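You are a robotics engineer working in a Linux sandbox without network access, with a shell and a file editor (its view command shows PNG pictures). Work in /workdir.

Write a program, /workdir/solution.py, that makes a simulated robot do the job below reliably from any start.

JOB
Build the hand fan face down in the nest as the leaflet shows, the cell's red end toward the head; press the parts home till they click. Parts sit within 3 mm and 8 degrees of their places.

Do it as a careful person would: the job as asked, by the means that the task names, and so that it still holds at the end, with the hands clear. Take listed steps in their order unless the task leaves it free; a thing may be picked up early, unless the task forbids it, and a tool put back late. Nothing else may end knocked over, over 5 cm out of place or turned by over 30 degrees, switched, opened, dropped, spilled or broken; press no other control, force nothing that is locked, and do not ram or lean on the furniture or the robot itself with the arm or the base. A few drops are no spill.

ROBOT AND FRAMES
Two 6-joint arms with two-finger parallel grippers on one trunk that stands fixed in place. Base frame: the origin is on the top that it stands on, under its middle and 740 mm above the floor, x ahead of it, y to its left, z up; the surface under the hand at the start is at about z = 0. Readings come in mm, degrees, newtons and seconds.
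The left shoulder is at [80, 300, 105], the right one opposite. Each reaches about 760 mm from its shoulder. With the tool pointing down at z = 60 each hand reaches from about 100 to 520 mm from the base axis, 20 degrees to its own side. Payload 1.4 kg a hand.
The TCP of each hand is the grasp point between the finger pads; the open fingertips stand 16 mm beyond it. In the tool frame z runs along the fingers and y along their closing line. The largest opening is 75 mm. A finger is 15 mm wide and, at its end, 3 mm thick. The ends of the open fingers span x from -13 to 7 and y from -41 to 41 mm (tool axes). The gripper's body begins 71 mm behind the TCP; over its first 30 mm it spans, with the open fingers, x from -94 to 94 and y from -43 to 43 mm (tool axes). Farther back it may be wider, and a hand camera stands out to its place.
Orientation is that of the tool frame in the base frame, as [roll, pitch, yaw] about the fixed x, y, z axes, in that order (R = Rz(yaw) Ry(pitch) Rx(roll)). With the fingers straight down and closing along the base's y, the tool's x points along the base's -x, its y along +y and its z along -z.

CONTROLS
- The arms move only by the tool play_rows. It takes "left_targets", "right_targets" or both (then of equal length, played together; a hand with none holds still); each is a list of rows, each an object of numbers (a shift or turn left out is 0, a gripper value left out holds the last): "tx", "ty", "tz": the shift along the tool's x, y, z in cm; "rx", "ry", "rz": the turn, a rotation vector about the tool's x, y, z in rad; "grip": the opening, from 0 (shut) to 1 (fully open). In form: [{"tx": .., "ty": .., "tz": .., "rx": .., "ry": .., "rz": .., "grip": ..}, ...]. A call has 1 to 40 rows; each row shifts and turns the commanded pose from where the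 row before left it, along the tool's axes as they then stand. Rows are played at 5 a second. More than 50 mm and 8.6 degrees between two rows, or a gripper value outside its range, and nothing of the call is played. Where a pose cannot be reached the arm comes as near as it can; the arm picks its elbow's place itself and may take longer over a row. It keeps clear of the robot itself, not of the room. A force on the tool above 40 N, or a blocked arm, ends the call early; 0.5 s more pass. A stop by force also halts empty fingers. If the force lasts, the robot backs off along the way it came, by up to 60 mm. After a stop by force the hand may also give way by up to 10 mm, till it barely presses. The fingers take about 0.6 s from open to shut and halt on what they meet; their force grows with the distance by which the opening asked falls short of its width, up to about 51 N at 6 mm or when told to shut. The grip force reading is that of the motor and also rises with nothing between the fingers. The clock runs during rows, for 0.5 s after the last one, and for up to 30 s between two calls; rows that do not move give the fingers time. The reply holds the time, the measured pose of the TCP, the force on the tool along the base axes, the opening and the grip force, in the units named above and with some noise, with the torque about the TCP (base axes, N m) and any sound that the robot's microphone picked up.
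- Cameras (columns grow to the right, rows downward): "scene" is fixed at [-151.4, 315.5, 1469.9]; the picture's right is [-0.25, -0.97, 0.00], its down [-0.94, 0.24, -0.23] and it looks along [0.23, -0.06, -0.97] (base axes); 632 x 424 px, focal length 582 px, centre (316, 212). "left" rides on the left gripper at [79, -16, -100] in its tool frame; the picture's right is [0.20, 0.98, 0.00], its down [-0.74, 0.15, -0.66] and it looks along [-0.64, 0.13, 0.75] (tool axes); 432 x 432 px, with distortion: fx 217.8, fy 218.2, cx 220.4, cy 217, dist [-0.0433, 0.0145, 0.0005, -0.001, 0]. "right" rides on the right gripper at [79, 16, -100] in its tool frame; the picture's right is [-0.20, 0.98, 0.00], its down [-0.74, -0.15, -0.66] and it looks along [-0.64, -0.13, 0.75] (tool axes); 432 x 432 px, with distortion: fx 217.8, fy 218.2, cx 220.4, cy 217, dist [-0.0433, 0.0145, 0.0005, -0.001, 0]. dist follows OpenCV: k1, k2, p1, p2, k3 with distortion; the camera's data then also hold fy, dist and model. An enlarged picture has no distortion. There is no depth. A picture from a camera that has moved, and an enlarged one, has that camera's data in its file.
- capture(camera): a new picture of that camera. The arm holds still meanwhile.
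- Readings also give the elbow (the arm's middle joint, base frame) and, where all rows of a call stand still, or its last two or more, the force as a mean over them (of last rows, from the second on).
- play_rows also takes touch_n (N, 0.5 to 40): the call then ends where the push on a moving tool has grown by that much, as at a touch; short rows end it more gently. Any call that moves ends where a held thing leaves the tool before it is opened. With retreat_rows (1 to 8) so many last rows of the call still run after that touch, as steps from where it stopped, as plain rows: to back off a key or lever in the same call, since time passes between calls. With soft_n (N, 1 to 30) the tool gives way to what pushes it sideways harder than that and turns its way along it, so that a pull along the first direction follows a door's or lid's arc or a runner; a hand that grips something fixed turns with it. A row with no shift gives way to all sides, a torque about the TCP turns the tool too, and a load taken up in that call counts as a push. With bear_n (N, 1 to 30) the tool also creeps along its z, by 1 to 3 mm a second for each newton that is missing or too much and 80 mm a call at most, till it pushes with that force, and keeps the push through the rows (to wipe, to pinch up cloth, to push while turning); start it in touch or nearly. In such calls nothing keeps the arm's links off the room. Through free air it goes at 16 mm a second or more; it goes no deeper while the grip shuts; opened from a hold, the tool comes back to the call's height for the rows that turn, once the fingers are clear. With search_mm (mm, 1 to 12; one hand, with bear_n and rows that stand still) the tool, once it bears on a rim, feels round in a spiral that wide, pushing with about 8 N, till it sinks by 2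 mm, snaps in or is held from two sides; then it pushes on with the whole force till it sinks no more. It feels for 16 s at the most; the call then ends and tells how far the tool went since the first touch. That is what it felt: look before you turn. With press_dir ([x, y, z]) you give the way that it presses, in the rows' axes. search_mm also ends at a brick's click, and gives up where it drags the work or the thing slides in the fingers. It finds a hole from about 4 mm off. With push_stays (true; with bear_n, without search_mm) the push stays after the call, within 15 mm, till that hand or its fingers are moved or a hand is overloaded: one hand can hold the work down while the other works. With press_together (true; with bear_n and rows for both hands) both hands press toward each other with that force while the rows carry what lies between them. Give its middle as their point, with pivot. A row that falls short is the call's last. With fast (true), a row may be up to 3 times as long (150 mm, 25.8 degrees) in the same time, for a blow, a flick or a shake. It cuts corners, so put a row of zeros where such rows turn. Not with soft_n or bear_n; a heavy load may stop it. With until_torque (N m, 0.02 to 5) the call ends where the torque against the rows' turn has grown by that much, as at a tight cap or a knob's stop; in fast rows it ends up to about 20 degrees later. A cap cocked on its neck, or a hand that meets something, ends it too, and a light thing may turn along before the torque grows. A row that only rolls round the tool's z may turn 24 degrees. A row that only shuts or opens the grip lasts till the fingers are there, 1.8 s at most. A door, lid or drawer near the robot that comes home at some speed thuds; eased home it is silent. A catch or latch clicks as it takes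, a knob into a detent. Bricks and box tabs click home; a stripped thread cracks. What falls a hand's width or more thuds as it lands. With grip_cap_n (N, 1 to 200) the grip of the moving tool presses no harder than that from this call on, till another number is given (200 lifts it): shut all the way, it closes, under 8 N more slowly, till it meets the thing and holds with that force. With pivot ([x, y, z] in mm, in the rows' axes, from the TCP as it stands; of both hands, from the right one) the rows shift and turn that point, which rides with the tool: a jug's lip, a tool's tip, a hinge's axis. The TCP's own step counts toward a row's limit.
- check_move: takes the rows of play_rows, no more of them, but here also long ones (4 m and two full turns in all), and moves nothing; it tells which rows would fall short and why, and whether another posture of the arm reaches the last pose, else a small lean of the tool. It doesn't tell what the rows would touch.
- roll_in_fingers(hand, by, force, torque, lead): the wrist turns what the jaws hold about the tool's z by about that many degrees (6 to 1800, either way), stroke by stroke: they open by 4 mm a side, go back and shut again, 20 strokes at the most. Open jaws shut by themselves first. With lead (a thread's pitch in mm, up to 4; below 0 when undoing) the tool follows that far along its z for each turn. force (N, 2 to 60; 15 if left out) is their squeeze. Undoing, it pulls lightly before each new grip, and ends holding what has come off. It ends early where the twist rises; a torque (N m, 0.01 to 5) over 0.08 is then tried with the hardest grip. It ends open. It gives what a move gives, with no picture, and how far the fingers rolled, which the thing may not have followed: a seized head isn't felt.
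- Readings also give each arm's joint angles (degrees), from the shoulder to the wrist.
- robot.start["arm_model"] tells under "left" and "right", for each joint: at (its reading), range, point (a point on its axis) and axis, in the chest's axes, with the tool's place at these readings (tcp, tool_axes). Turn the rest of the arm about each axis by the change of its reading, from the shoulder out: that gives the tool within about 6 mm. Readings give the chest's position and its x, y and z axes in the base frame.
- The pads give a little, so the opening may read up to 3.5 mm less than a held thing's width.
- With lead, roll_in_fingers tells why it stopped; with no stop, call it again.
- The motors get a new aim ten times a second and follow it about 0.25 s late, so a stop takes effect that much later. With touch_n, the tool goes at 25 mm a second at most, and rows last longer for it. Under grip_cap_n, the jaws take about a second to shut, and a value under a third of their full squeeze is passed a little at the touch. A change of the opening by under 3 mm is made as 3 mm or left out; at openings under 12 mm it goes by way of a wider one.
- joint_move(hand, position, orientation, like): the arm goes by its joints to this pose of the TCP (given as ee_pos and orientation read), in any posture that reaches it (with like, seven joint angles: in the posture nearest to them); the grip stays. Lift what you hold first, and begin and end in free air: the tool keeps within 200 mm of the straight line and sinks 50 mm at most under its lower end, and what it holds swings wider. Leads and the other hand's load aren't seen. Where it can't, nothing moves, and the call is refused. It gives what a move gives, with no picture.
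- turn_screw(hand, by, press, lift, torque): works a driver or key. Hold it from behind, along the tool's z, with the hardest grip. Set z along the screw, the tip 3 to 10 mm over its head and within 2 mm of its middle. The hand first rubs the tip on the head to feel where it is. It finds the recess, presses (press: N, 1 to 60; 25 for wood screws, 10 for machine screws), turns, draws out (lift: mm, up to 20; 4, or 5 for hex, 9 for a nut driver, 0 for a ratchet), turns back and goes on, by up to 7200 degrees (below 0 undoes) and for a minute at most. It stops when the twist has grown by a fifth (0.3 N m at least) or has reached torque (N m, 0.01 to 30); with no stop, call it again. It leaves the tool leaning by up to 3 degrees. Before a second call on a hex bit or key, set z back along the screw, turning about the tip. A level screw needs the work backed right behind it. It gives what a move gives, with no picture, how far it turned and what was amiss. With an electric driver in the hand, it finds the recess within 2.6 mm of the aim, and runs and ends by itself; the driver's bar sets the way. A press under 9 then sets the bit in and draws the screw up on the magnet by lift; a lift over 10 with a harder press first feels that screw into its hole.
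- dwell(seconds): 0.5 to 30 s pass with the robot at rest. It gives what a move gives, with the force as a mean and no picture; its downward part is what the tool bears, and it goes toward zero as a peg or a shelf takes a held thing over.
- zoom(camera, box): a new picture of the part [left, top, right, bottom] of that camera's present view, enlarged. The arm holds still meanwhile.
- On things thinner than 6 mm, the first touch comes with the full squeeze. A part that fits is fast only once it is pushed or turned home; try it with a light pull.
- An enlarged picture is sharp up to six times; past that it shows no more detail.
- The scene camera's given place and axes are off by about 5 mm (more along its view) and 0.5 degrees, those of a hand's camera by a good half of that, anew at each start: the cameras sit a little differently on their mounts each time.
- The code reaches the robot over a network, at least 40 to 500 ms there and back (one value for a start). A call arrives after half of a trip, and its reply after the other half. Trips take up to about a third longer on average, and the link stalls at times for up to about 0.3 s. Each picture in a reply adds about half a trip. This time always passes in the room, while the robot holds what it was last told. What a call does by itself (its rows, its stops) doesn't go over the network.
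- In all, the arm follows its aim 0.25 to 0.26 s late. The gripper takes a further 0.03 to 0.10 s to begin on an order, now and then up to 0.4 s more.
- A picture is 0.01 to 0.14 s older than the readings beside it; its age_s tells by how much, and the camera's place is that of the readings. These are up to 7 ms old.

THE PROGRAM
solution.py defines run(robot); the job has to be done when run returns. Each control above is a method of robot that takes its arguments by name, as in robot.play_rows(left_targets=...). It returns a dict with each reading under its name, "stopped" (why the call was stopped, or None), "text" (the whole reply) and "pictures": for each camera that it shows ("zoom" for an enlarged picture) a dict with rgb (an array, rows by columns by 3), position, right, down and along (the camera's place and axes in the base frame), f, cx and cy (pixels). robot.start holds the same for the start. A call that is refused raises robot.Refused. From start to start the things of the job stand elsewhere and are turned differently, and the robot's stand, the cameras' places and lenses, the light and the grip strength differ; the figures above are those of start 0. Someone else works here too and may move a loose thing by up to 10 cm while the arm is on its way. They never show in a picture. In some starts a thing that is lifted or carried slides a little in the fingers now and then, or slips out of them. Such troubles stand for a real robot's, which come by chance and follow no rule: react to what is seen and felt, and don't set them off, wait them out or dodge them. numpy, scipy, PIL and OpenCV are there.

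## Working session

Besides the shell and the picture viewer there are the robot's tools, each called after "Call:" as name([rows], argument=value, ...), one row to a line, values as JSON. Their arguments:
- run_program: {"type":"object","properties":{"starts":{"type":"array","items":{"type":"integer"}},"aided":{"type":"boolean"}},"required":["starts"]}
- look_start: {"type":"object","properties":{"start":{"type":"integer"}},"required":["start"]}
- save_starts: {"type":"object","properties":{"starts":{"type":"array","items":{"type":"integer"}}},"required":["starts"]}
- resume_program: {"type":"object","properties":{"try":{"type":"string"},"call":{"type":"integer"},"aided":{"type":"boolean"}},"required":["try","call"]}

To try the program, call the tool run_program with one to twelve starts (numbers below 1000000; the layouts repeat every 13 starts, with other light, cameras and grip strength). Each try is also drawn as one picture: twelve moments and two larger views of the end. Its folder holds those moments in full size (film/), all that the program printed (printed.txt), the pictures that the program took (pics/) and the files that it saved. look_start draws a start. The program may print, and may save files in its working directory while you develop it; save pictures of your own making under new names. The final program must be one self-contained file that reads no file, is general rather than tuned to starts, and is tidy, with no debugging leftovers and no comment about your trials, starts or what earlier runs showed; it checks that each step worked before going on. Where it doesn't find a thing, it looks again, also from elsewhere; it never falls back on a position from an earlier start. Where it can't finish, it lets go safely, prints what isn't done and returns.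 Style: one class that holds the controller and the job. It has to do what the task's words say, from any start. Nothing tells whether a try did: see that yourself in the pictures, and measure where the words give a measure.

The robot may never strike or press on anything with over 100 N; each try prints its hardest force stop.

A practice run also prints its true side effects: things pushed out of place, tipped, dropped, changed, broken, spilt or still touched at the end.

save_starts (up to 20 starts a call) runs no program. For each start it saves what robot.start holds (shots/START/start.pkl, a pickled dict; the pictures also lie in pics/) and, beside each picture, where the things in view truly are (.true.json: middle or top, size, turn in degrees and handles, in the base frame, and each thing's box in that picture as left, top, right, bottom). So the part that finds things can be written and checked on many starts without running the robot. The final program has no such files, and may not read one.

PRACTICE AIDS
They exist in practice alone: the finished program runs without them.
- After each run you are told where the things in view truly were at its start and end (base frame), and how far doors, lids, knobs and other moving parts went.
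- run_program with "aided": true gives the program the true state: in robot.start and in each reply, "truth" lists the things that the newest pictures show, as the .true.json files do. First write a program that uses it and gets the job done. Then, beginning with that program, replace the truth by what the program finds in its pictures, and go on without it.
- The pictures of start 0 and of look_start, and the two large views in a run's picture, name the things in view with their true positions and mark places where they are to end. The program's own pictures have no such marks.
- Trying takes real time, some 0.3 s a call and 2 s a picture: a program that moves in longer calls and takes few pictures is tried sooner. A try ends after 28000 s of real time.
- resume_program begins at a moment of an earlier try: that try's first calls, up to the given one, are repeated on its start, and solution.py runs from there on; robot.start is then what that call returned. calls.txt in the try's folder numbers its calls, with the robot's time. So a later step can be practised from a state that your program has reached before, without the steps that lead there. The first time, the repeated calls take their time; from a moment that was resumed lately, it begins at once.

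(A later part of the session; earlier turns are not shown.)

```bash
cd /workdir && cat src/c_models.py src/d_arm.py
```

```text
# ---------------------------------------------------------------- models


def nest():
    plate = loft([[(-49.35 + e, -164.4 + e, z), (49.35 - e, -164.4 + e, z), (49.35 - e, 44.15 - e, z),
                   (-49.35 + e, 44.15 - e, z)] for e, z in ((0, 8.9), (0, 9.3), (0.7, 10))])
    cheek = prism([(17.5, 22.9), (23.9, 22.9), (23.9, 30.7), (19.5, 33.1), (17.5, 30.4)], -118, -104.2, (0, 2, 1))
    return solid([plate, lathe([(30, 10), (37, 10), (37, 16.9), (31.8, 16.9), (30, 14.85)]),
                  box(-23.9, 23.9, -118, -104.2, 10, 22.9), *mirrored(cheek), box(-7.8, 7.8, -158, -148.3, 10, 32.15),
                  *[disc(4.2, 10, 12, (x, y), 12) for x in (-41.15, 41.15) for y in (-156.2, 35.7)]],
                 [box(-49.3, 49.3, -164.3, 44.1, 0, 8.9)])


PEDESTALS = (-50, 0, 50)


def pallet():
    return solid([box(-75, 75, -28, 28, 0, 5)], [box(x - 6, x + 6, -6, 6, 5, 14) for x in PEDESTALS])


def housing():
    foot = [(27.55, 4.9), (25.4, 4.9), (25.4, 0), (28.3, 0), (29.5, 1.25)]
    rim = [(29.5, 26), (28.25, 26), (27.55, 24.7), (27.55, 22.1), (24.45, 22.1), (24.45, 20.3), (27.55, 20.3)]
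    post = prism([(10.4, 6.25), (11.8, 6.25), (11.8, 11.95), (10.4, 10.65)], 7, 11.8, (0, 2, 1))
    return solid([lathe(foot + rim, -50.2, 230.2, 40), lathe(foot + [(29.5, 12.8), (27.55, 12.8)], 230.2, 309.8, 10),
                  disc(18.05, 0, 6.25, sides=40), *repeated(mirrored(post), 4)])


def tile():
    return solid([box(-10.05, 10.05, -10.05, 10.05, 0.15, 3.85)])


def heat_sink():
    fins = [m for y, x in ((4, 8.6), (6, 7.4), (8, 5.2)) for m in mirrored(box(x, 10, y - 0.4, y + 0.4, 8.95, 9))]
    cup = lathe([(7.86, 3), (8.66, 3), (9.65, 8.95), (9.65, 9), (8.66, 9), (7.86, 7.95)], sides=32)
    return solid([box(-10, 10, -10, 10, 0, 2.95), cup, *repeated(fins, 4)], [tube(8, 9.55, 2.95, 8.9, sides=16)])


def motor():
    return solid([turned([(7, 0), (7.6, 0.6), (7.6, 2.45)]), disc(7.6, 2.45, 13.25), disc(0.9, 13.25, 21, sides=20)])


def rotor():
    blade = loft([[(r * np.cos(a), r * np.sin(a), 1.9 + 11.1 * s + e)
                   for r, e in ((8.3, -0.27), (12.5, -0.27), (19.25, -0.27), (19.25, 0.27), (12.5, 0.27), (8.3, 0.27))
                   for a in [np.radians(68.75 * s + 0.2 * (r - 19.25))]] for s in np.linspace(0, 1, 7)])
    return solid([turned([(8.97, 0.85), (8.97, 14.4), (8.22, 16.6)]), *repeated([blade], 5)])


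def frame():
    pairs = [box(15.27, 17.05, -130.45, -21.5, 4.8, 13), box(9.82, 14.87, -113.25, -59.15, 2, 9.84),
             *[box(9.82, 14.87, y - 0.92, y + 0.92, 9.84, 11.87) for y in (-76.85, -93.8)],
             *[box(13.93, 15.27, y - 3.9, y + 3.9, 9.84, 15.3) for y in (-58.15, -102.4)]]
    return solid([lathe([(23, 9), (27, 9), (27, 14.2), (26.35, 17), (23, 17)], -76.1, 256.1, 44),
                  tube(23, 27, 9, 12, first=256.1, last=283.9, sides=4), *[m for pair in pairs for m in mirrored(pair)],
                  box(-13.5, 13.5, -52.6, -27.15, 2, 8.6), box(-9, 9, -28.8, -27.6, 8.6, 11.55),
                  *[box(-3, 3, y - 0.3, y + 0.3, 4.8, 15.1) for y in (-53.35, -120.15)],
                  box(-15.27, 15.27, -121.6, -120.4, 2, 13), box(-10.2, 10.2, -124.57, -121.9, 9.1, 12.8),
                  box(-10.2, 10.2, -130.45, -127.5, 9.1, 12.8)],
                 [box(-15.27, 15.27, -130.35, -25, 1, 2), box(-10.1, 10.1, -130.35, -121.9, 2, 9.1)])


def board():
    return solid([box(-13, 13, -11, 11, 0, 1.05), box(-5.8, 5.8, -5.8, 5.8, 1.05, 9.2),
                  box(-12.15, -7.65, -3.95, 3.95, 1.05, 4.45), box(7.65, 12.5, -4.25, 4.25, 1.05, 3.9),
                  box(-5, 3, 7.2, 10.15, 1.05, 2.5)])


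def cell():
    halves = [(8.4, -32.45), (9.2, -31.65), (9.2, 21.3)], [(9.2, 21.3), (9.2, 31.65), (8.4, 32.45)]
    return solid([moved(turned(profile), pose([0, 0, 9.2]) @ spin("x", -90)) for profile in halves])


def clamp():
    return solid([box(-12.5, 12.5, -7.1, 7.1, 10.4, 11.4), *mirrored(box(9.9, 12.5, -7.1, 7.1, 0, 10.4))])


def wire_loop():
    bow = [(12.8 * np.cos(a), 11.9 * np.sin(a) - 1.4, 2) for a in np.linspace(np.pi, 2 * np.pi, 13)]
    shape = solid([wire([(-12.8, 16, 2), *bow, (12.8, 16, 2)]), *mirrored(wire([(8.7, 15.1, 2), (11.4, 15.1, 2)]))])
    shape.gleam = 1.1
    return shape


def shell():
    drum = lathe([(28.05, 0), (29.5, 0), (29.5, 31), (28.1, 31), (27.4, 30.15), (27.4, 24.3), (24.35, 24.3),
                  (24.35, 22.4), (28.05, 22.4)])
    steps = [box(-x, x, -124.5, -27.8, *z) for x, z in ((16.9, (0, 8)), (15.37, (8, 9.7)), (13.45, (9.7, 11.65)))]
    return solid([drum, *steps, box(-10.45, 10.45, -130.5, -124.5, 0, 11.65),
                  *mirrored(box(29.5, 30.65, -1.8, 1.8, -14.2, 13.15))])


def grille():
    return solid([tube(24.87, 27, 1.4, 4.2), turned([(7, 3.7), (7, 12), (6.05, 13)])])


def trim_ring():
    return solid([lathe([(24.33, 0.2), (26, 0.2), (26, 3.6), (29.5, 3.6), (29.5, 9.75), (28.4, 11), (26.3, 11),
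                         (24.33, 8.3)])])


TIP = 16.0
DOWN = pose(R=np.diag([-1.0, 1.0, -1.0]))
# Cross-sections of a finger: distance from its tip, back edge (tool x), inner and outer face (from the opening).
FINGER = np.array([(0, -6.3, 0, 2.5), (1, -7.2, 0, 3.05), (27, -28, 0.3, 7.6), (50, -49, 3, 17), (76, -94, 3, 27)])


def fingers(width, margin=0.0, sections=FINGER):
    m, w = margin, width / 2
    V, F = loft([[(x - m, w + a - m, z), (6.5 + m, w + a - m, z), (6.5 + m, w + b + m, z), (x - m, w + b + m, z)]
                 for d, x, a, b in sections for z in [TIP - d + m * (d == 0)]])
    return [(V, F), (V * [1, -1, 1], F[:, ::-1])]


def gripper(width, margin):
    return solid(fingers(width, margin) + [box(-94, 12, -70, 70, -95, -56), box(-80, 5, -45, 45, -200, -95)])


# ---------------------------------------------------------------- the parts, in the leaflet's order


def holds(tip, width, headings=(0,), leans=(0,), slack=9):
    """Grasps with the middle of the fingertips at a point of the part; at heading 0 they close along its y."""
    return [SimpleNamespace(pose=pose(tip) @ spin("z", a) @ DOWN @ spin("y", lean) @ pose([0, 0, -TIP]), width=width,
                            opening=min(width + slack, 74), lean=abs(lean)) for a in headings for lean in leans]


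def leaning(grasp, lean):
    """The grasp with the hand leaning further about its closing line, and a little higher for it."""
    T = pose([0, 0, 3.5 * abs(np.sin(np.radians(lean)))]) @ grasp.pose @ pose([0, 0, TIP]) @ spin("y", lean)
    return SimpleNamespace(**{**vars(grasp), "pose": T @ pose([0, 0, -TIP]), "lean": abs(lean)})


def new_part(name, shape, period=360, **more):
    """A thing that looks the same after each period of turn about its z.

    host, seat: the nest or the earlier part that takes it, and its place there. entries: heights above the seat
    at which it meets its guides. catch: height at which it waits to be clicked home. short: height at which the
    fingers have to let go. grasps: holds to fit it with. handles: more holds to move it with. presses: where
    fingertips push it home. squeeze: grip force (N). rests: how it can lie.
    tint: a colour test and points that pass it."""
    low, high = shape.V.min(0), shape.V.max(0)
    usual = dict(catch=0, short=0, handles=[], squeeze=200, rests=[np.eye(4)], tint=None, near=None)
    return SimpleNamespace(name=name, shape=shape, period=period, turns=[spin("z", a) for a in range(0, 360, period)],
                           middle=(low + high) / 2, radius=np.linalg.norm(shape.V - (low + high) / 2, axis=1).max(),
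                           **{**usual, **more})


def new_parts():
    along, across, any_way = (0, 180), (90, 270), range(0, 360, 30)
    square, round_ = 90, 15
    return [
        new_part("front housing", housing(), host="nest", seat=(0, 0, 8.8), entries=[7.7],
                 grasps=holds((0, 0, 12), 59, (60, 75, 90, 105, 120, 240, 255, 270, 285, 300), (0, 15, -15), 14),
                 presses=[holds((0, 0, 26), 55.5, (70, 90, 110, 250, 270, 290))]),
        new_part("cooler tile", tile(), square, host="front housing", seat=(0, 0, 6.25), entries=[5.7], short=3.5,
                 tint=(pale, *grid([-3, 3], [-3, 3], [3.85])),
                 grasps=holds((0, 0, 1.3), 20), presses=[holds((0, 0, 4), 0)]),
        new_part("heat sink", heat_sink(), square, host="front housing", seat=(0, 0, 10.25), entries=[2], catch=0.7,
                 grasps=holds((0, 0, 3.5), 20), presses=[holds((0, 0, 9), 15, (0, 30, 60))]),
        new_part("motor", motor(), round_, host="heat sink", seat=(0, 0, 3), entries=[6], catch=2,
                 rests=[np.eye(4), pose([0, 0, 7.6]) @ spin("x", 90)],
                 grasps=holds((0, 0, 7.5), 15), presses=[holds((0, 0, 13), 6)]),
        new_part("rotor", rotor(), 72, host="motor", seat=(0, 0, 14), entries=[7], catch=2,
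                 grasps=holds((0, 0, 13.3), 18, (0, 18, 36, 54)), presses=[holds((0, 0, 16.6), 0, (0, 36))]),
        new_part("frame", frame(), host="nest", seat=(0, 0, 23), entries=[10, 4.5], catch=1,
                 grasps=holds((0, -55, 6), 34, across, (0, 15, -15)), handles=holds((0, -85, 6), 34, across),
                 presses=[holds((0, 0, 17), 47, (60, 90, 120, 240, 270, 300))]),
        new_part("driver board", board(), host="frame", seat=(0, -40.6, 8.6), entries=[6.5], catch=1.5,
                 tint=(red, *grid([-10.3], [-2, 0, 2], [4.45])), presses=[holds((0, 0, 9.2), 0, any_way)],
                 grasps=holds((0, 0, 5.3), 11.6, across, slack=7) + holds((0, 0, 4), 11.6, along, slack=7)),
        new_part("cell", cell(), host="frame", seat=(0, -86.75, 2), entries=[13], catch=5,
                 tint=(red, *grid([-4, 0, 4], [26.5], [18])),
                 grasps=holds((0, 0, 7), 18, across), presses=[holds((0, 0, 18.4), 0, any_way)],
                 handles=holds((0, -22, 4), 18, across) + holds((0, 21, 4), 18, across)),
        new_part("cell clamp", clamp(), 180, host="frame", seat=(0, -85.3, 9.84), entries=[3.5], catch=1,
                 grasps=holds((0, 0, 5), 25, [90]), handles=holds((0, 0, 6), 14.2),
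                 presses=[holds((0, 0, 11.4), 0, any_way)]),
        new_part("wire loop", wire_loop(), host="frame", seat=(0, -141.2, 8.5), entries=[4], catch=1,
                 grasps=holds((0, 1, -0.5), 28.6, across, (0, 15, -15)) + holds((0, 1, 0.3), 28.6, across),
                 presses=[holds((0, 6, 3.5), 23, across)]),
        new_part("back shell", shell(), host="frame", seat=(0, 0, 13), entries=[14.5, 5], catch=2.4, squeeze=12,
                 rests=[pose([0, 0, 14.7]) @ spin("x", 6.3)],
                 grasps=holds((0, -66, 2), 33.8, [90], (0, -15)) + holds((0, -48, 2), 33.8, [270], (0, 15, -15)),
                 presses=[holds((0, 0, 31), 55.5, any_way), holds((0, -85, 11.65), 15, any_way)]),
        new_part("grille", grille(), round_, host="back shell", seat=(0, 0, 24.3), entries=[7],
                 grasps=holds((0, 0, 6.5), 14), presses=[holds((0, 0, 13), 0)]),
        new_part("trim ring", trim_ring(), round_, host="back shell", seat=(0, 0, 27.4), entries=[4], catch=1.5,
                 squeeze=20, grasps=holds((0, 0, 5), 59, slack=14), presses=[holds((0, 0, 11), 52)])]


# ---------------------------------------------------------------- the arms

SHOULDER = (20.0, 105.0)
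LINKS = np.array([264.0, 252.25, 74.0])
ELBOW_SET = 13.76
WRIST_TO_TCP = np.array([44.0, 0.0, 166.3])
LIMITS = np.array([(-148, 148), (-88, 118), (20, 175), (-88, 88), (-88, 88), (-118, 118)], float)
FRICTION = np.array([0.21, 0.55, 0.5, 0.31, 0.41, 0.37])
BACKLASH = np.array([0.15, 0, 0, 0.05, 0.05, 0])
STIFFNESS = np.array([80, 80, 80, 10, 10, 10]) * 1000 * (np.pi / 180) ** 2


def arm_chain(build, q):
    """Shoulder, elbow, wrist pitch joint and wrist centre for the joint angles q.

    The build tells where the arm stands and how the tool sits on its flange."""
    pitch = np.radians([q[1], q[1] + q[2] - ELBOW_SET, q[1] + q[2] + q[3]])
    out = np.cumsum([SHOULDER[0], *LINKS * np.sin(pitch)])
    up = np.cumsum([SHOULDER[1], *LINKS * np.cos(pitch)])
    return apply(build.stand, np.array([out * np.cos(np.radians(q[0])), out * np.sin(np.radians(q[0])), up]).T)


def tool_pose(build, q):
    a = np.radians(q)
    R = build.stand[:3, :3] @ turn([0, 0, a[0]]) @ turn([0, a[1:4].sum(), 0]) @ turn([a[4], 0, 0]) @ turn([0, 0, a[5]])
    return pose(arm_chain(build, q)[-1] + R @ WRIST_TO_TCP, R) @ build.flange


def joint_angles(build, T):
    """Joint angles for a tool pose; out of reach they leave LIMITS."""
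    T = inv(build.stand) @ T @ inv(build.flange)
    x, y, z = T[:3, 3] - T[:3, :3] @ WRIST_TO_TCP
    swing = np.arctan2(y, x)
    M = turn([0, 0, -swing]) @ T[:3, :3]
    pitch = np.arctan2(M[0, 2], M[2, 2]) % (2 * np.pi)
    out, up = np.hypot(x, y) - SHOULDER[0] - LINKS[2] * np.sin(pitch), z - SHOULDER[1] - LINKS[2] * np.cos(pitch)
    a, b = LINKS[:2]
    bend = np.arccos(min(max((out ** 2 + up ** 2 - a ** 2 - b ** 2) / (2 * a * b), -1), 1))
    shoulder = np.arctan2(out, up) - np.arctan2(b * np.sin(bend), a + b * np.cos(bend))
    elbow = bend + np.radians(ELBOW_SET)
    return np.degrees([swing, shoulder, elbow, pitch - shoulder - elbow, -np.arcsin(min(max(M[1, 2], -1), 1)),
                       np.arctan2(M[1, 0], M[1, 1])])


def jacobian(build, q, point):
    """How a point that rides with the tool moves for a degree of each joint."""
    local = apply(inv(tool_pose(build, q)), point)
    return np.array([apply(tool_pose(build, q + d), local) - point for d in np.eye(6) / 100]).T * 100


def room_in_joints(q):
    return min((q - LIMITS[:, 0]).min(), (LIMITS[:, 1] - q).min())


def straight(A, B, step, turn_step=6.0):
    """Poses from A (left out) to B along a straight line."""
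    d = offset(A, B)
    n = int(max(np.linalg.norm(d[:3]) / step, np.degrees(np.linalg.norm(d[3:])) / turn_step)) + 1
    return [nudged(A, d * k / n) for k in range(1, n + 1)]


def grid(xs, ys, zs):
    return np.stack(np.meshgrid(xs, ys, zs), -1).reshape(-1, 3)


def finger_points():
    """Points on one finger, with its inner face at y = 0."""
    points = []
    for d in (0, 1.5, 3, 5, 7, 9, 12, 15, 19, 23, 28, 34, 41, 50, 58, 67, 76):
        back, inner, outer = (np.interp(d, FINGER[:, 0], FINGER[:, k]) for k in (1, 2, 3))
        back = min(back, -6.3 - 0.94 * d)
        points.append(grid(np.linspace(back, 6.5, 9 + (d > 8) * 5), np.linspace(inner, outer, 3), [TIP - d]))
    return np.vstack(points)


FINGER_POINTS = finger_points()
BALL = unit(np.array([p for p in grid(*[(-1, -0.4, 0.4, 1)] * 3) if np.abs(p).max() == 1]))
HAND_POINTS = np.vstack([grid(np.linspace(-94, 8, 8), np.linspace(-62, 62, 9), [-60, -95]),
                         grid([20, 40, 58, 79, 100], [-36, -12, 12, 36], [-84, -125]),
                         *[BALL * 38 + [-44, 0, z] for z in (-125, -166)]])


def arm_points(build, q, T):
    """Points on the hand's body, the wrist and the forearm."""
    _, elbow, pitch_joint, wrist = arm_chain(build, q)
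    outward = np.cross(pitch_joint - wrist, [np.sin(np.radians(q[0])), -np.cos(np.radians(q[0])), 0]) / LINKS[2]
    balls = [wrist + 45 * outward, pitch_joint, *[pitch_joint + (elbow - pitch_joint) * s for s in (0.25, 0.5)]]
    return np.vstack([apply(T, HAND_POINTS), *[BALL * 42 + p for p in balls]])


def room_from_self(arm, q, T, width):
    """How far the hand is from the limit that the robot keeps round the arm's own foot and upper arm."""
    finger = FINGER_POINTS[::4] + [0, width / 2, 0]
    body = grid([-94, -64, -35, -6], [-44, 0, 44], [-60, -95])
    points = apply(T, np.vstack([finger, finger * [1, -1, 1], body, [77.5, -16 * arm.outward, -115]]))
    radii = np.append(np.zeros(len(points) - 1), 17)
    foot = np.linalg.norm((np.abs(points - [*arm.base, 0]) - [8.5, 84, 46.5]).clip(0), axis=1) - 26
    shoulder, elbow = arm_chain(arm.build, q)[:2]
    share = ((points - shoulder) @ (elbow - shoulder) / LINKS[0] ** 2).clip(0, 1)
    upper = np.linalg.norm(points - shoulder - share[:, None] * (elbow - shoulder), axis=1) - 47
    return (np.minimum(foot, upper) - radii).min()


# ---------------------------------------------------------------- the bench as a map of heights

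MAP_CORNER, MAP_SIZE = np.array([-300, -850]), (1000, 1700)
MAT_CELL = 4
TALL = 400.0


def cells(points):
    """Map rows and columns of points."""
    index = np.clip(np.rint(points[..., :2] - MAP_CORNER).astype(int), 0, np.array(MAP_SIZE) - 1)
    return index[..., 0], index[..., 1]


def round_kernel(radius):
    return cv2.getStructuringElement(cv2.MORPH_ELLIPSE, (2 * radius + 1,) * 2)


def paint_heights(heights, shape, T):
    corners = apply(T, shape.V)[shape.F[shape.normal @ T[2, :3] > 0.02]]
    layer = np.full_like(heights, -1)
    tops = corners[..., 2].max(1)
    pixels = np.rint((corners[..., :2] - MAP_CORNER)[..., ::-1] * 8).astype(np.int32)
    for k in np.argsort(tops):
        cv2.fillConvexPoly(layer, pixels[k], float(tops[k]), cv2.LINE_8, 3)
    np.maximum(heights, layer, out=heights)


def headroom(heights, points):
    return (points[:, 2] - heights[cells(points)]).min()


def widened(heights):
    """The map as it is and with everything on it widened, by margin."""
    maps = {0: heights, 1: cv2.dilate(heights, round_kernel(1)), 3: cv2.dilate(heights, round_kernel(3))}
    for narrow, wide in ((3, 6), (6, 12), (12, 21)):
        maps[wide] = cv2.dilate(maps[narrow], round_kernel(3), iterations=(wide - narrow) // 3)
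    return maps


def mat_points():
    x, y = np.meshgrid(*[np.arange(0, n, MAT_CELL) + c for n, c in zip(MAP_SIZE, MAP_CORNER)], indexing="ij")
    return np.stack([x, y, 0 * x], -1)


def behind_mat(mat, least):
    """Map of what lies beyond the last green seen in each lane: there the cartons and the leaflet stand."""
    patches, _ = ndimage.label(ndimage.binary_opening(mat, np.ones((2, 3))))
    mat = (np.bincount(patches.ravel())[patches] > 400) & (patches > 0)
    last = (mat * np.arange(len(mat))[:, None]).max(0) * MAT_CELL
    last = ndimage.grey_opening(ndimage.grey_closing(last, 80 // MAT_CELL), 130 // MAT_CELL)
    return np.arange(MAP_SIZE[0])[:, None] > np.maximum(last, least - MAP_CORNER[0]).repeat(MAT_CELL)
```

```bash
cd /workdir && cat src/e_job.py
```

```text
# ---------------------------------------------------------------- the job


class FanBuilder:
    """Controller of both arms and the job that they do."""

    def __init__(self, robot):
        self.robot = robot
        self.arms = [self.new_arm(side) for side in ("left", "right")]
        self.parts = new_parts()
        self.things = {part.name: part for part in [new_part("pallet", pallet(), 180), *self.parts]}
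        self.places = {}
        self.built = {"nest": np.eye(4)}
        self.assembly, self.nest, self.nest_sights = nest(), None, []
        self.mat = np.zeros(mat_points().shape[:2], bool)
        self.clicks = 0
        self.failed, self.doubts = [], []
        self.random = np.random.default_rng(0)
        self.remap()

    def new_arm(self, side):
        start = self.robot.start
        base = np.add(start["arm_model"][side]["point"][0], start["chest position"])[:2]
        arm = SimpleNamespace(side=side, base=base, outward=np.sign(base[1]), lens=start["pictures"][side], load=None,
                              lead=np.zeros(6), play=np.zeros(6), errors=np.zeros(6), calibrated=False)
        arm.given = arm.build = SimpleNamespace(stand=pose([*base, 0]), flange=np.eye(4))
        self.read(arm, start)
        arm.given_mount = arm.mount = inv(tool_pose(arm.given, arm.q)) @ camera_pose(arm.lens)
        return arm

    # ------------------------------------------------------------ moving

    def read(self, arm, reply):
        T = pose(reply[arm.side + "_ee_pos"], rot("xyz", reply[arm.side + "_orientation"]))
        arm.q, arm.width = joint_angles(arm.given, T), reply[arm.side + "_grip_width"]
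        arm.force = np.array(reply[arm.side + "_wrist_force"])

    def joints(self, arm):
        """True joint angles."""
        return arm.q + arm.play + arm.errors

    def hand(self, arm):
        """True pose of the tool."""
        return tool_pose(arm.build, self.joints(arm))

    def play(self, arm, rows, **options):
        reply = self.robot.play_rows(**{arm.side + "_targets": rows}, **options)
        self.read(arm, reply)
        self.heard(reply) #D
        self.listen(reply)
        if arm.load and arm.width < arm.load.width / 2:
            part, arm.load = arm.load.part, None
            self.forget(part, self.hand(arm)[:3, 3])
            raise RuntimeError("the %s slipped out of the fingers" % part.name)
        return reply

    def listen(self, reply):
        """Counts the catches that take and those that let go again."""
        for line in reply["text"].splitlines():
            if line.startswith("heard"):
                self.clicks += line.count("snap") + line.count("click") - line.count("pop")

    def command(self, arm, aims, still=0):
        """Plays joint aims (as the motors read them) as rows. The present aim lies arm.lead ahead of the reading."""
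        poses = [tool_pose(arm.given, arm.q + arm.lead)]
        for q in aims:
            poses += straight(poses[-1], tool_pose(arm.given, q), 45, 8.3)
        steps = [np.r_[D[:3, 3] / 10, rotvec(D)].tolist() for A, B in zip(poses, poses[1:]) for D in [inv(A) @ B]]
        rows = [dict(zip(("tx", "ty", "tz", "rx", "ry", "rz"), step)) for step in steps] + [{}] * still
        for first in range(0, len(rows), 40):
            reply = self.play(arm, rows[first:first + 40])
            if reply["stopped"] or "out of reach" in reply["text"]:
                arm.lead = np.zeros(6)
                return False
        arm.lead = aims[-1] - arm.q
        return True

    def follow(self, arm, path):
        """Moves through true joint angles in free air, each joint led by as much as its friction holds it back."""
        aims, lead, before = [], np.zeros(6), self.joints(arm)
        for q in path:
            step, before = q - before, q
            lead = np.clip(lead + step * 8, -FRICTION, FRICTION)
            arm.play = np.where(np.abs(step) > 0.02, -BACKLASH * np.sign(step), arm.play)
            aims.append(q - arm.errors - arm.play + lead)
        done = self.command(arm, aims, still=1)
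        arm.lead = lead * done
        return done

    def slide(self, arm, T, step=15):
        return self.follow(arm, [joint_angles(arm.build, P) for P in straight(self.hand(arm), T, step)])

    def settle(self, arm, T, point=(0, 0, TIP), within=(0.6, 0.3, 0.3, 0.5), tries=8):
        """Brings a point of the tool to where it is at T, using only the joints that move it most finely.

        within: how far off it may stay (mm) for the shoulder and two wrist joints, and (degrees) for the roll."""
        fine = [1, 3, 4, 5]
        for _ in range(tries):
            q, hand = self.joints(arm), self.hand(arm)
            J = jacobian(arm.build, q, apply(hand, point))[:, fine]
            roll = np.degrees(rotvec(inv(hand) @ T)[2])
            roll *= abs(roll) > within[3]
            step = np.linalg.solve(J[:, :3], apply(T, point) - apply(hand, point) - roll * J[:, 3])
            step = np.append(step * (np.abs(step) * np.linalg.norm(J[:, :3], axis=0) > within[:3]), roll)
            print("      settle", apply(T, point) - apply(hand, point), step) #D
            if not step.any():
                return True
            aim = np.zeros(6)
            aim[fine] = 0.85 * step
            lead = FRICTION * np.sign(aim)
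            self.command(arm, [arm.q + aim + lead], still=1)
            arm.lead = lead
        return False

    def dipped(self, arm, q, depth):
        """Joint angles at which the shoulder alone has brought the fingertips lower by the depth."""
        slope = jacobian(arm.build, q, apply(tool_pose(arm.build, q), [0, 0, TIP]))[2, 1]
        return q - np.eye(6)[1] * depth / slope

    def bear(self, arm, T, point, force):
        """Pushes down at a point that rides with the tool: the soft joints are aimed beyond the pose T."""
        q, start = joint_angles(arm.build, T), arm.q + arm.lead
        give = jacobian(arm.build, q, apply(T, point))[2] * -force / STIFFNESS
        aim = q - arm.errors - arm.play + give + np.clip(give, -FRICTION, FRICTION)
        return self.command(arm, np.linspace(start, aim, 2 + int(np.abs(aim - start).max() / 1.2))[1:], still=2)

    def relax(self, arm):
        """Takes the push off, leaving the tool where it is."""
        self.command(arm, np.linspace(arm.q + arm.lead, arm.q, 4)[1:], still=1)

    def grip(self, arm, width, force=200):
        q = arm.q
        self.play(arm, [{"grip": float(np.clip(width / 75, 0, 1))}], grip_cap_n=force)
        arm.lead = arm.lead + q - arm.q

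    # ------------------------------------------------------------ keeping clear

    def remap(self, without=(), also=()):
        """Maps the heights of all that is known."""
        self.blocked = behind_mat(self.mat, 415)
        heights = np.float32(np.where(self.blocked, TALL, -1))
        mast, foot = solid([disc(50, 0, TALL)]), solid([box(-36, 36, -100, 100, 0, 20), disc(36, 0, 70)])
        robot = [(mast, np.eye(4)), *[(foot, pose([*arm.base, 0])) for arm in self.arms]]
        for shape, T in [*robot, *self.standing(without), *also]:
            paint_heights(heights, shape, T)
        self.maps = widened(heights)

    def standing(self, without=()):
        """Shapes and poses of the assembly and the loose things."""
        loose = [(self.things[name].shape, T) for name, T in self.places.items() if name not in without]
        return loose + [(self.assembly, self.nest)] * (self.nest is not None and "nest" not in without)

    def finger_room(self, T, width, margin):
        points = FINGER_POINTS + [0, width / 2, 0]
        return headroom(self.maps[margin], apply(T, np.vstack([points, points * [1, -1, 1]])))

    def body_room(self, arm, q, T, margin):
        points = arm_points(arm.build, q, T)
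        from_other_arm = np.linalg.norm(points[:, :2] - arm.base * [1, -1], axis=1).min() - 60 - margin
        return min(headroom(self.maps[margin], points), from_other_arm)

    def airy(self, arm, q, margin):
        """Whether the arm and what it holds are clear of everything by the margin."""
        T, gap = tool_pose(arm.build, q), min(margin, 10)
        if room_in_joints(q) < 1 or room_from_self(arm, q, T, arm.width) < 2 + gap / 2:
            return False
        if min(self.body_room(arm, q, T, margin), self.finger_room(T, arm.width, margin)) < gap:
            return False
        return arm.load is None or headroom(self.maps[margin], apply(T @ arm.load.pose, arm.load.part.shape.V)) > gap

    def eased(self, arm, T):
        """Joint angles for a pose on the way; where the wrist cannot bend enough, the tool leans outward."""
        return np.minimum(joint_angles(arm.build, T), [np.inf, np.inf, np.inf, 84, np.inf, np.inf])

    def swing(self, arm, a, b):
        """Joint angles from a (left out) to b, the tool keeping to an even slope."""
        heights = [tool_pose(arm.build, q)[2, 3] for q in (a, b)]
        for n in range(int(np.abs(b - a).max() / 9) + 1, 200):
            poses = [tool_pose(arm.build, a + (b - a) * k / n) for k in range(n + 1)]
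            for T, z in zip(poses, np.linspace(*heights, n + 1)):
                T[2, 3] = z
            steps = np.array([offset(A, B) for A, B in zip(poses, poses[1:])])
            if np.linalg.norm(steps[:, :3], axis=1).max() < 32 and np.linalg.norm(steps[:, 3:], axis=1).max() < 0.12:
                return [self.eased(arm, T) for T in poses[1:]]

    def clear_swing(self, arm, a, b, margin):
        return all(self.airy(arm, q, margin) for q in self.swing(arm, a, b)[::-1])

    def rise(self, arm, *poses):
        """Joint angles along straight lines through the poses, the first left out."""
        return [self.eased(arm, T) for A, B in zip(poses, poses[1:]) for T in straight(A, B, 20)]

    def way_out(self, arm, T, height, margin):
        """Joint angles from a pose out into free air: up to the height at least, and if need be toward open space."""
        roll = np.clip(joint_angles(arm.build, T)[5], -100, 100)
        haven = self.post(arm, self.bearing(arm, T[:3, 3]), 240, 130) @ spin("z", roll)
        for share in (0, 0.1, 0.2, 0.4, 0.7, 1):
            for z in np.arange(max(height, T[2, 3] + 15 * (share > 0)), 220, 12):
                above = raised(T, z - T[2, 3])
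                out = nudged(above, share * offset(above, haven))
                if self.airy(arm, self.eased(arm, out), margin):
                    return self.rise(arm, T, above, out)
        return None

    def detour(self, arm, a, b, margin):
        """Stops on a free way between two postures, found among chance postures ever further from the direct one."""
        trees = [[[a]], [[b]]]
        for n in range(500):
            stray = min(1, 0.15 + n / 200) * self.random.uniform(-1, 1, 6) * [220, 220, 100, 0.3, 0.5, 0.8]
            q = self.eased(arm, nudged(tool_pose(arm.build, a + (b - a) * self.random.random()), stray))
            if not self.airy(arm, q, margin):
                continue
            links = []
            for tree in trees:
                nearest = sorted(tree[1:], key=lambda stops: np.abs(stops[-1] - q).sum())[:2]
                for stops in tree[:1] + nearest:
                    if self.clear_swing(arm, stops[-1], q, margin):
                        tree.append(stops + [q])
                        links.append(tree[-1])
                        break
            if len(links) == 2:
                return links[0] + links[1][-2::-1]
        return None

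    def route(self, arm, goal, margin):
        """A free way to the goal: up, across and down, or else round about.

        A load is carried low. An empty hand stays above any loose part, wherever that may lie by now."""
        start, last = self.hand(arm), [joint_angles(arm.build, goal)]
        least = 80 * (np.linalg.norm(offset(start, goal)[:2]) > 40 and not arm.load)
        for height in np.arange(max(least, min(start[2, 3], goal[2, 3])), max(140, start[2, 3], goal[2, 3]) + 13, 12):
            A, B = (raised(T, max(0, height - T[2, 3])) for T in (start, goal))
            a, b = self.eased(arm, A), self.eased(arm, B)
            if self.airy(arm, a, margin) and self.clear_swing(arm, a, b, margin):
                return self.rise(arm, start, A) + self.swing(arm, a, b) + self.rise(arm, B, goal)[:-1] + last
        up, down = (self.way_out(arm, T, least, margin) for T in (start, goal))
        stops = up and down and self.detour(arm, up[-1], down[-1], margin)
        return stops and up + [q for a, b in zip(stops, stops[1:]) for q in self.swing(arm, a, b)] + down[::-1] + last

    def post(self, arm, bearing, radius, height, lean=0):
        """The tool pointing down, or leaning outward, square to the arm."""
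        return pose([*arm.base, height]) @ spin("z", bearing) @ pose([radius, 0, 0]) @ DOWN @ spin("y", -lean)

    def bearing(self, arm, point):
        return np.degrees(np.arctan2(*(point[:2] - arm.base)[::-1]))

    def travel(self, arm, goal):
        for other in self.arms:
            if other is not arm and not other.parked:
                self.park(other)
        path = self.route(arm, goal, 12) or self.route(arm, goal, 3) or self.route(arm, goal, 0)
        if path is None:
            raise RuntimeError("no free way for the %s arm" % arm.side)
        path = [q for q, before in zip(path, [self.joints(arm)] + path) if np.abs(q - before).max() > 1e-3]
        arm.parked = False
        if path and not self.follow(arm, path):
            raise RuntimeError("the %s arm was stopped on its way" % arm.side)

    def park(self, arm):
        self.travel(arm, self.post(arm, 75 * arm.outward, 200, 130))
        arm.parked = True

    # ------------------------------------------------------------ looking

    def zoom(self, camera, centre, half):
        reply = self.robot.zoom(camera=camera, box=[int(v) for v in (*centre - half, *centre + half)])
        self.heard(reply, True) #D
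        self.listen(reply)
        return reply["pictures"]["zoom"]

    def look(self, arm, point=None, radius=None):
        """An enlarged picture of a ball round the point, or the whole view."""
        lens = arm.lens
        size = lens["rgb"].shape[0]
        centre, half = np.full(2, size / 2), size / 2
        if point is not None:
            X = apply(inv(self.hand(arm) @ arm.mount), point)
            ray = X[:2] / max(X[2], 1)
            half = int(np.clip(lens["f"] * radius / max(X[2], 1) * np.sqrt(1 + ray @ ray), size / 12, size / 2))
            centre = np.clip(ray * lens["f"] + [lens["cx"], lens["cy"]], half, size - half).astype(int)
        picture = self.zoom(arm.side, centre, half)
        q = joint_angles(arm.given, camera_pose(picture) @ inv(arm.given_mount))
        arm.lead, arm.q = arm.lead + arm.q - q, q
        view = as_view(picture, self.hand(arm) @ arm.mount)
        view.screens = [(gripper(arm.width, 1.0), self.hand(arm))]
        return view

    def overhead(self, point=None, radius=None):
        """The scene camera's picture of the surroundings of a point, or its whole view."""
        lens = self.robot.start["pictures"]["scene"]
        size = np.array(lens["rgb"].shape[1::-1])
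        centre = half = size / 2
        if point is not None:
            view = as_view(lens, camera_pose(lens))
            half = size * np.clip(radius * pixels_per_mm(view, point) / size[1], 1 / 12, 1 / 2)
            centre = np.clip(project(view, point), half, size - half)
        picture = self.zoom("scene", centre, half)
        return as_view(picture, camera_pose(picture))

    def note_mat(self, view, reach):
        """Marks where the view shows bare mat."""
        points = mat_points()
        uv = project(view, points)
        near = np.linalg.norm(points - view.T[:3, 3], axis=-1) < reach
        bare = green(view, 0.11) & (cv2.dilate(screened(view), round_kernel(8)) == 0)
        self.mat |= near & inside(view, uv) & (sample(np.float32(bare), uv.clip(-9, 9999)) > 0.9)

    # ------------------------------------------------------------ the nest, and what it tells of the arms

    def spot_nest(self, view, look):
        """Searches a wide view for the nest and checks the best guesses in enlarged ones."""
        guesses = []
        for point in grid([120, 320], range(-400, 401, 200), [0]):
            if inside(view, project(view, point)):
                poses = [pose(point) @ spin("z", a) @ pose([0, 60, 0]) for a in range(0, 360, 6)]
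                guesses += [fit([(view, self.assembly)], T, [9, 9, 5, 1, 1, 5], 5, count=400)
                            for T in search(view, self.assembly, poses, 115, 3, keep=2)]
        for guess in sorted(guesses, key=lambda g: -g.gain)[:3]:
            near = look(apply(guess.T, [0, -60, 10]), 140)
            seen = fit([(near, self.assembly)], guess.T, [9, 9, 12, 1, 1, 5], 5)
            print("nest guess", seen.T[:3, 3], heading(seen.T), seen.met) #D
            if seen.met > 0.45:
                return pose(ground(near, project(near, seen.T[:3, 3])), rot("z", heading(seen.T)))
        return None

    def measure_mount(self, arm):
        """Finds how the camera sits on the hand from the outlines of the fingers."""
        sights = []
        for width in (10, 70):
            self.grip(arm, width)
            for y in {0} if width < 20 else {-width / 2, width / 2}:
                view = self.look(arm, apply(self.hand(arm), [0, y, 8]), 20)
                view.T, view.screens = arm.mount, []
                shape = solid(fingers(arm.width, sections=FINGER[:4]))
                shape.sharp[:] = False
                sights.append((view, shape))
        fits = [fit(sights, pose(depth * arm.mount[:3, 2]), [6, 4, 6, 0.25, 0.25, 0.25], 2.5, expected=np.eye(4))
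                for depth in (-8, 0, 8)]
        best = max(fits, key=lambda f: f.met)
        print("mount", arm.side, offset(np.eye(4), best.T).round(3), best.met) #D
        arm.mount = inv(best.T) @ arm.mount
        self.grip(arm, 0)

    def views_of(self, arm, points, lowest, tries):
        """Postures in free air from which the hand's camera has the points in view, not too low in the picture."""
        found = []
        bounds = (-35, 150, 95, -15, -25, -70), (35, 400, 190, 15, 20, 70)
        for aside, radius, height, *turns in self.random.uniform(*bounds, (tries, 6)):
            T = self.post(arm, self.bearing(arm, points.mean(0)) + aside, radius, height) @ spin("xyz", turns)
            X = apply(inv(T @ arm.mount), points)
            rays = X[:, :2] / np.maximum(X[:, 2:], 1)
            if np.abs(rays).max() < 0.9 and rays[:, 1].max() < lowest and X[:, 2].mean() < 420:
                q = joint_angles(arm.build, T)
                found += [q] * bool(room_in_joints(q) > 4 and self.airy(arm, q, 21))
        return found

    def viewpoints(self, arm, count):
        """Postures, as unlike as may be, that show the nest."""
        found = np.array(self.views_of(arm, apply(self.nest, grid([-50, 50], [-165, 45], [10])), 0.45, 2500))
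        if len(found) < count:
            raise RuntimeError("the %s hand cannot get a view of the nest" % arm.side)
        marks = np.c_[found[:, 1:3], found[:, 1:4].sum(1), found[:, 4:]] / [30, 40, 20, 15, 50]
        chosen = [np.argmin(np.linalg.norm(marks - marks.mean(0), axis=1))]
        while len(chosen) < count:
            chosen.append(np.argmax(np.linalg.norm(marks[:, None] - marks[chosen], axis=2).min(1)))
        return found[chosen[:1] + sorted(chosen[1:], key=lambda k: found[k, 5])]

    def calibrate(self, arm):
        """Looks at the nest from several postures to learn the errors of the arm's readings."""
        for q in self.viewpoints(arm, 8):
            if not self.airy(arm, q, 6):
                continue
            self.travel(arm, tool_pose(arm.build, q))
            if not arm.calibrated:
                self.measure_mount(arm)
                arm.calibrated = True
            known = sum(sight[0] is arm for sight in self.nest_sights)
            view = self.look(arm, apply(self.nest, [0, -60, 10]), 115 if known else 150)
            self.keep(view, "calib") #D
            guesses = search(view, self.assembly, [self.nest @ spin("z", a) for a in (-6, -3, 0, 3, 6)],
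                             20 if known else 55, 2)
            seen = best_fit(view, self.assembly, guesses, [20, 20, 20, 4, 4, 4], 5)
            if seen.met > 0.4:
                spread = 1.5 * seen.spread + spread_of([0.5, 0.5, 0.4, 0.1, 0.1, 0.1])
                weight = np.linalg.cholesky(np.linalg.inv(spread)).T
                self.nest_sights.append((arm, arm.q + arm.play, inv(view.T) @ seen.T, weight))
                self.solve_errors()
        print(arm.side, "errors", arm.errors, "flange", arm.build.flange[:3, 3], "stand", arm.build.stand[:3, 3], "sights", len(self.nest_sights)) #D
        if sum(sight[0] is arm for sight in self.nest_sights) < 3:
            raise RuntimeError("the %s hand's camera does not recognise the nest" % arm.side)
        self.remap()

    def solve_errors(self):
        """Joint errors, builds and the nest's pose that agree best with all sights of the nest."""
        arms = [arm for arm in self.arms if arm.calibrated]
        sigma = np.r_[0.7, 0.7, 1, 2, 2, 2, 0.7, 0.4, 1.2, np.radians([0.25] * 3), 2, 2, 3, 0.7, 0.7]

        def adopt(x):
            self.nest = pose([x[0], x[1], 0], rot("z", x[2]))
            for arm, values in zip(arms, x[3:].reshape(len(arms), -1) * sigma):
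                arm.errors = values[:6]
                arm.build = SimpleNamespace(stand=arm.given.stand @ pose(values[12:15], rot("xy", values[15:])),
                                            flange=pose(values[6:9], turn(values[9:12])))

        def misses(x):
            adopt(x)
            return np.concatenate([x[3:]] + [
                weight @ offset(self.nest, tool_pose(arm.build, q + arm.errors) @ arm.mount @ seen)
                for arm, q, seen, weight in self.nest_sights])

        start = np.r_[self.nest[:2, 3], heading(self.nest), np.zeros(len(sigma) * len(arms))]
        adopt(least_squares(misses, start, loss="soft_l1", f_scale=2.5).x)

    def get_ready(self):
        """Draws the hands back from the leaflet, finds the nest and gets to know both arms."""
        for arm in self.arms:
            self.slide(arm, self.post(arm, 0, 185, 130), 30)
            arm.parked = True
        for arm in self.arms:
            self.park(arm)
        view = self.overhead()
        rough = self.nest = self.spot_nest(view, self.overhead)
        if rough is None:
            raise RuntimeError("the nest is not to be seen")
        self.note_mat(view, np.inf)
        self.remap()
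        self.arms.sort(key=lambda arm: np.linalg.norm(arm.base - self.nest[:2, 3]))
        for arm in self.arms:
            self.calibrate(arm)
        self.mat[:] = False
        view.T = self.nest @ inv(rough) @ view.T
        self.note_mat(view, np.inf)
        self.remap()
```

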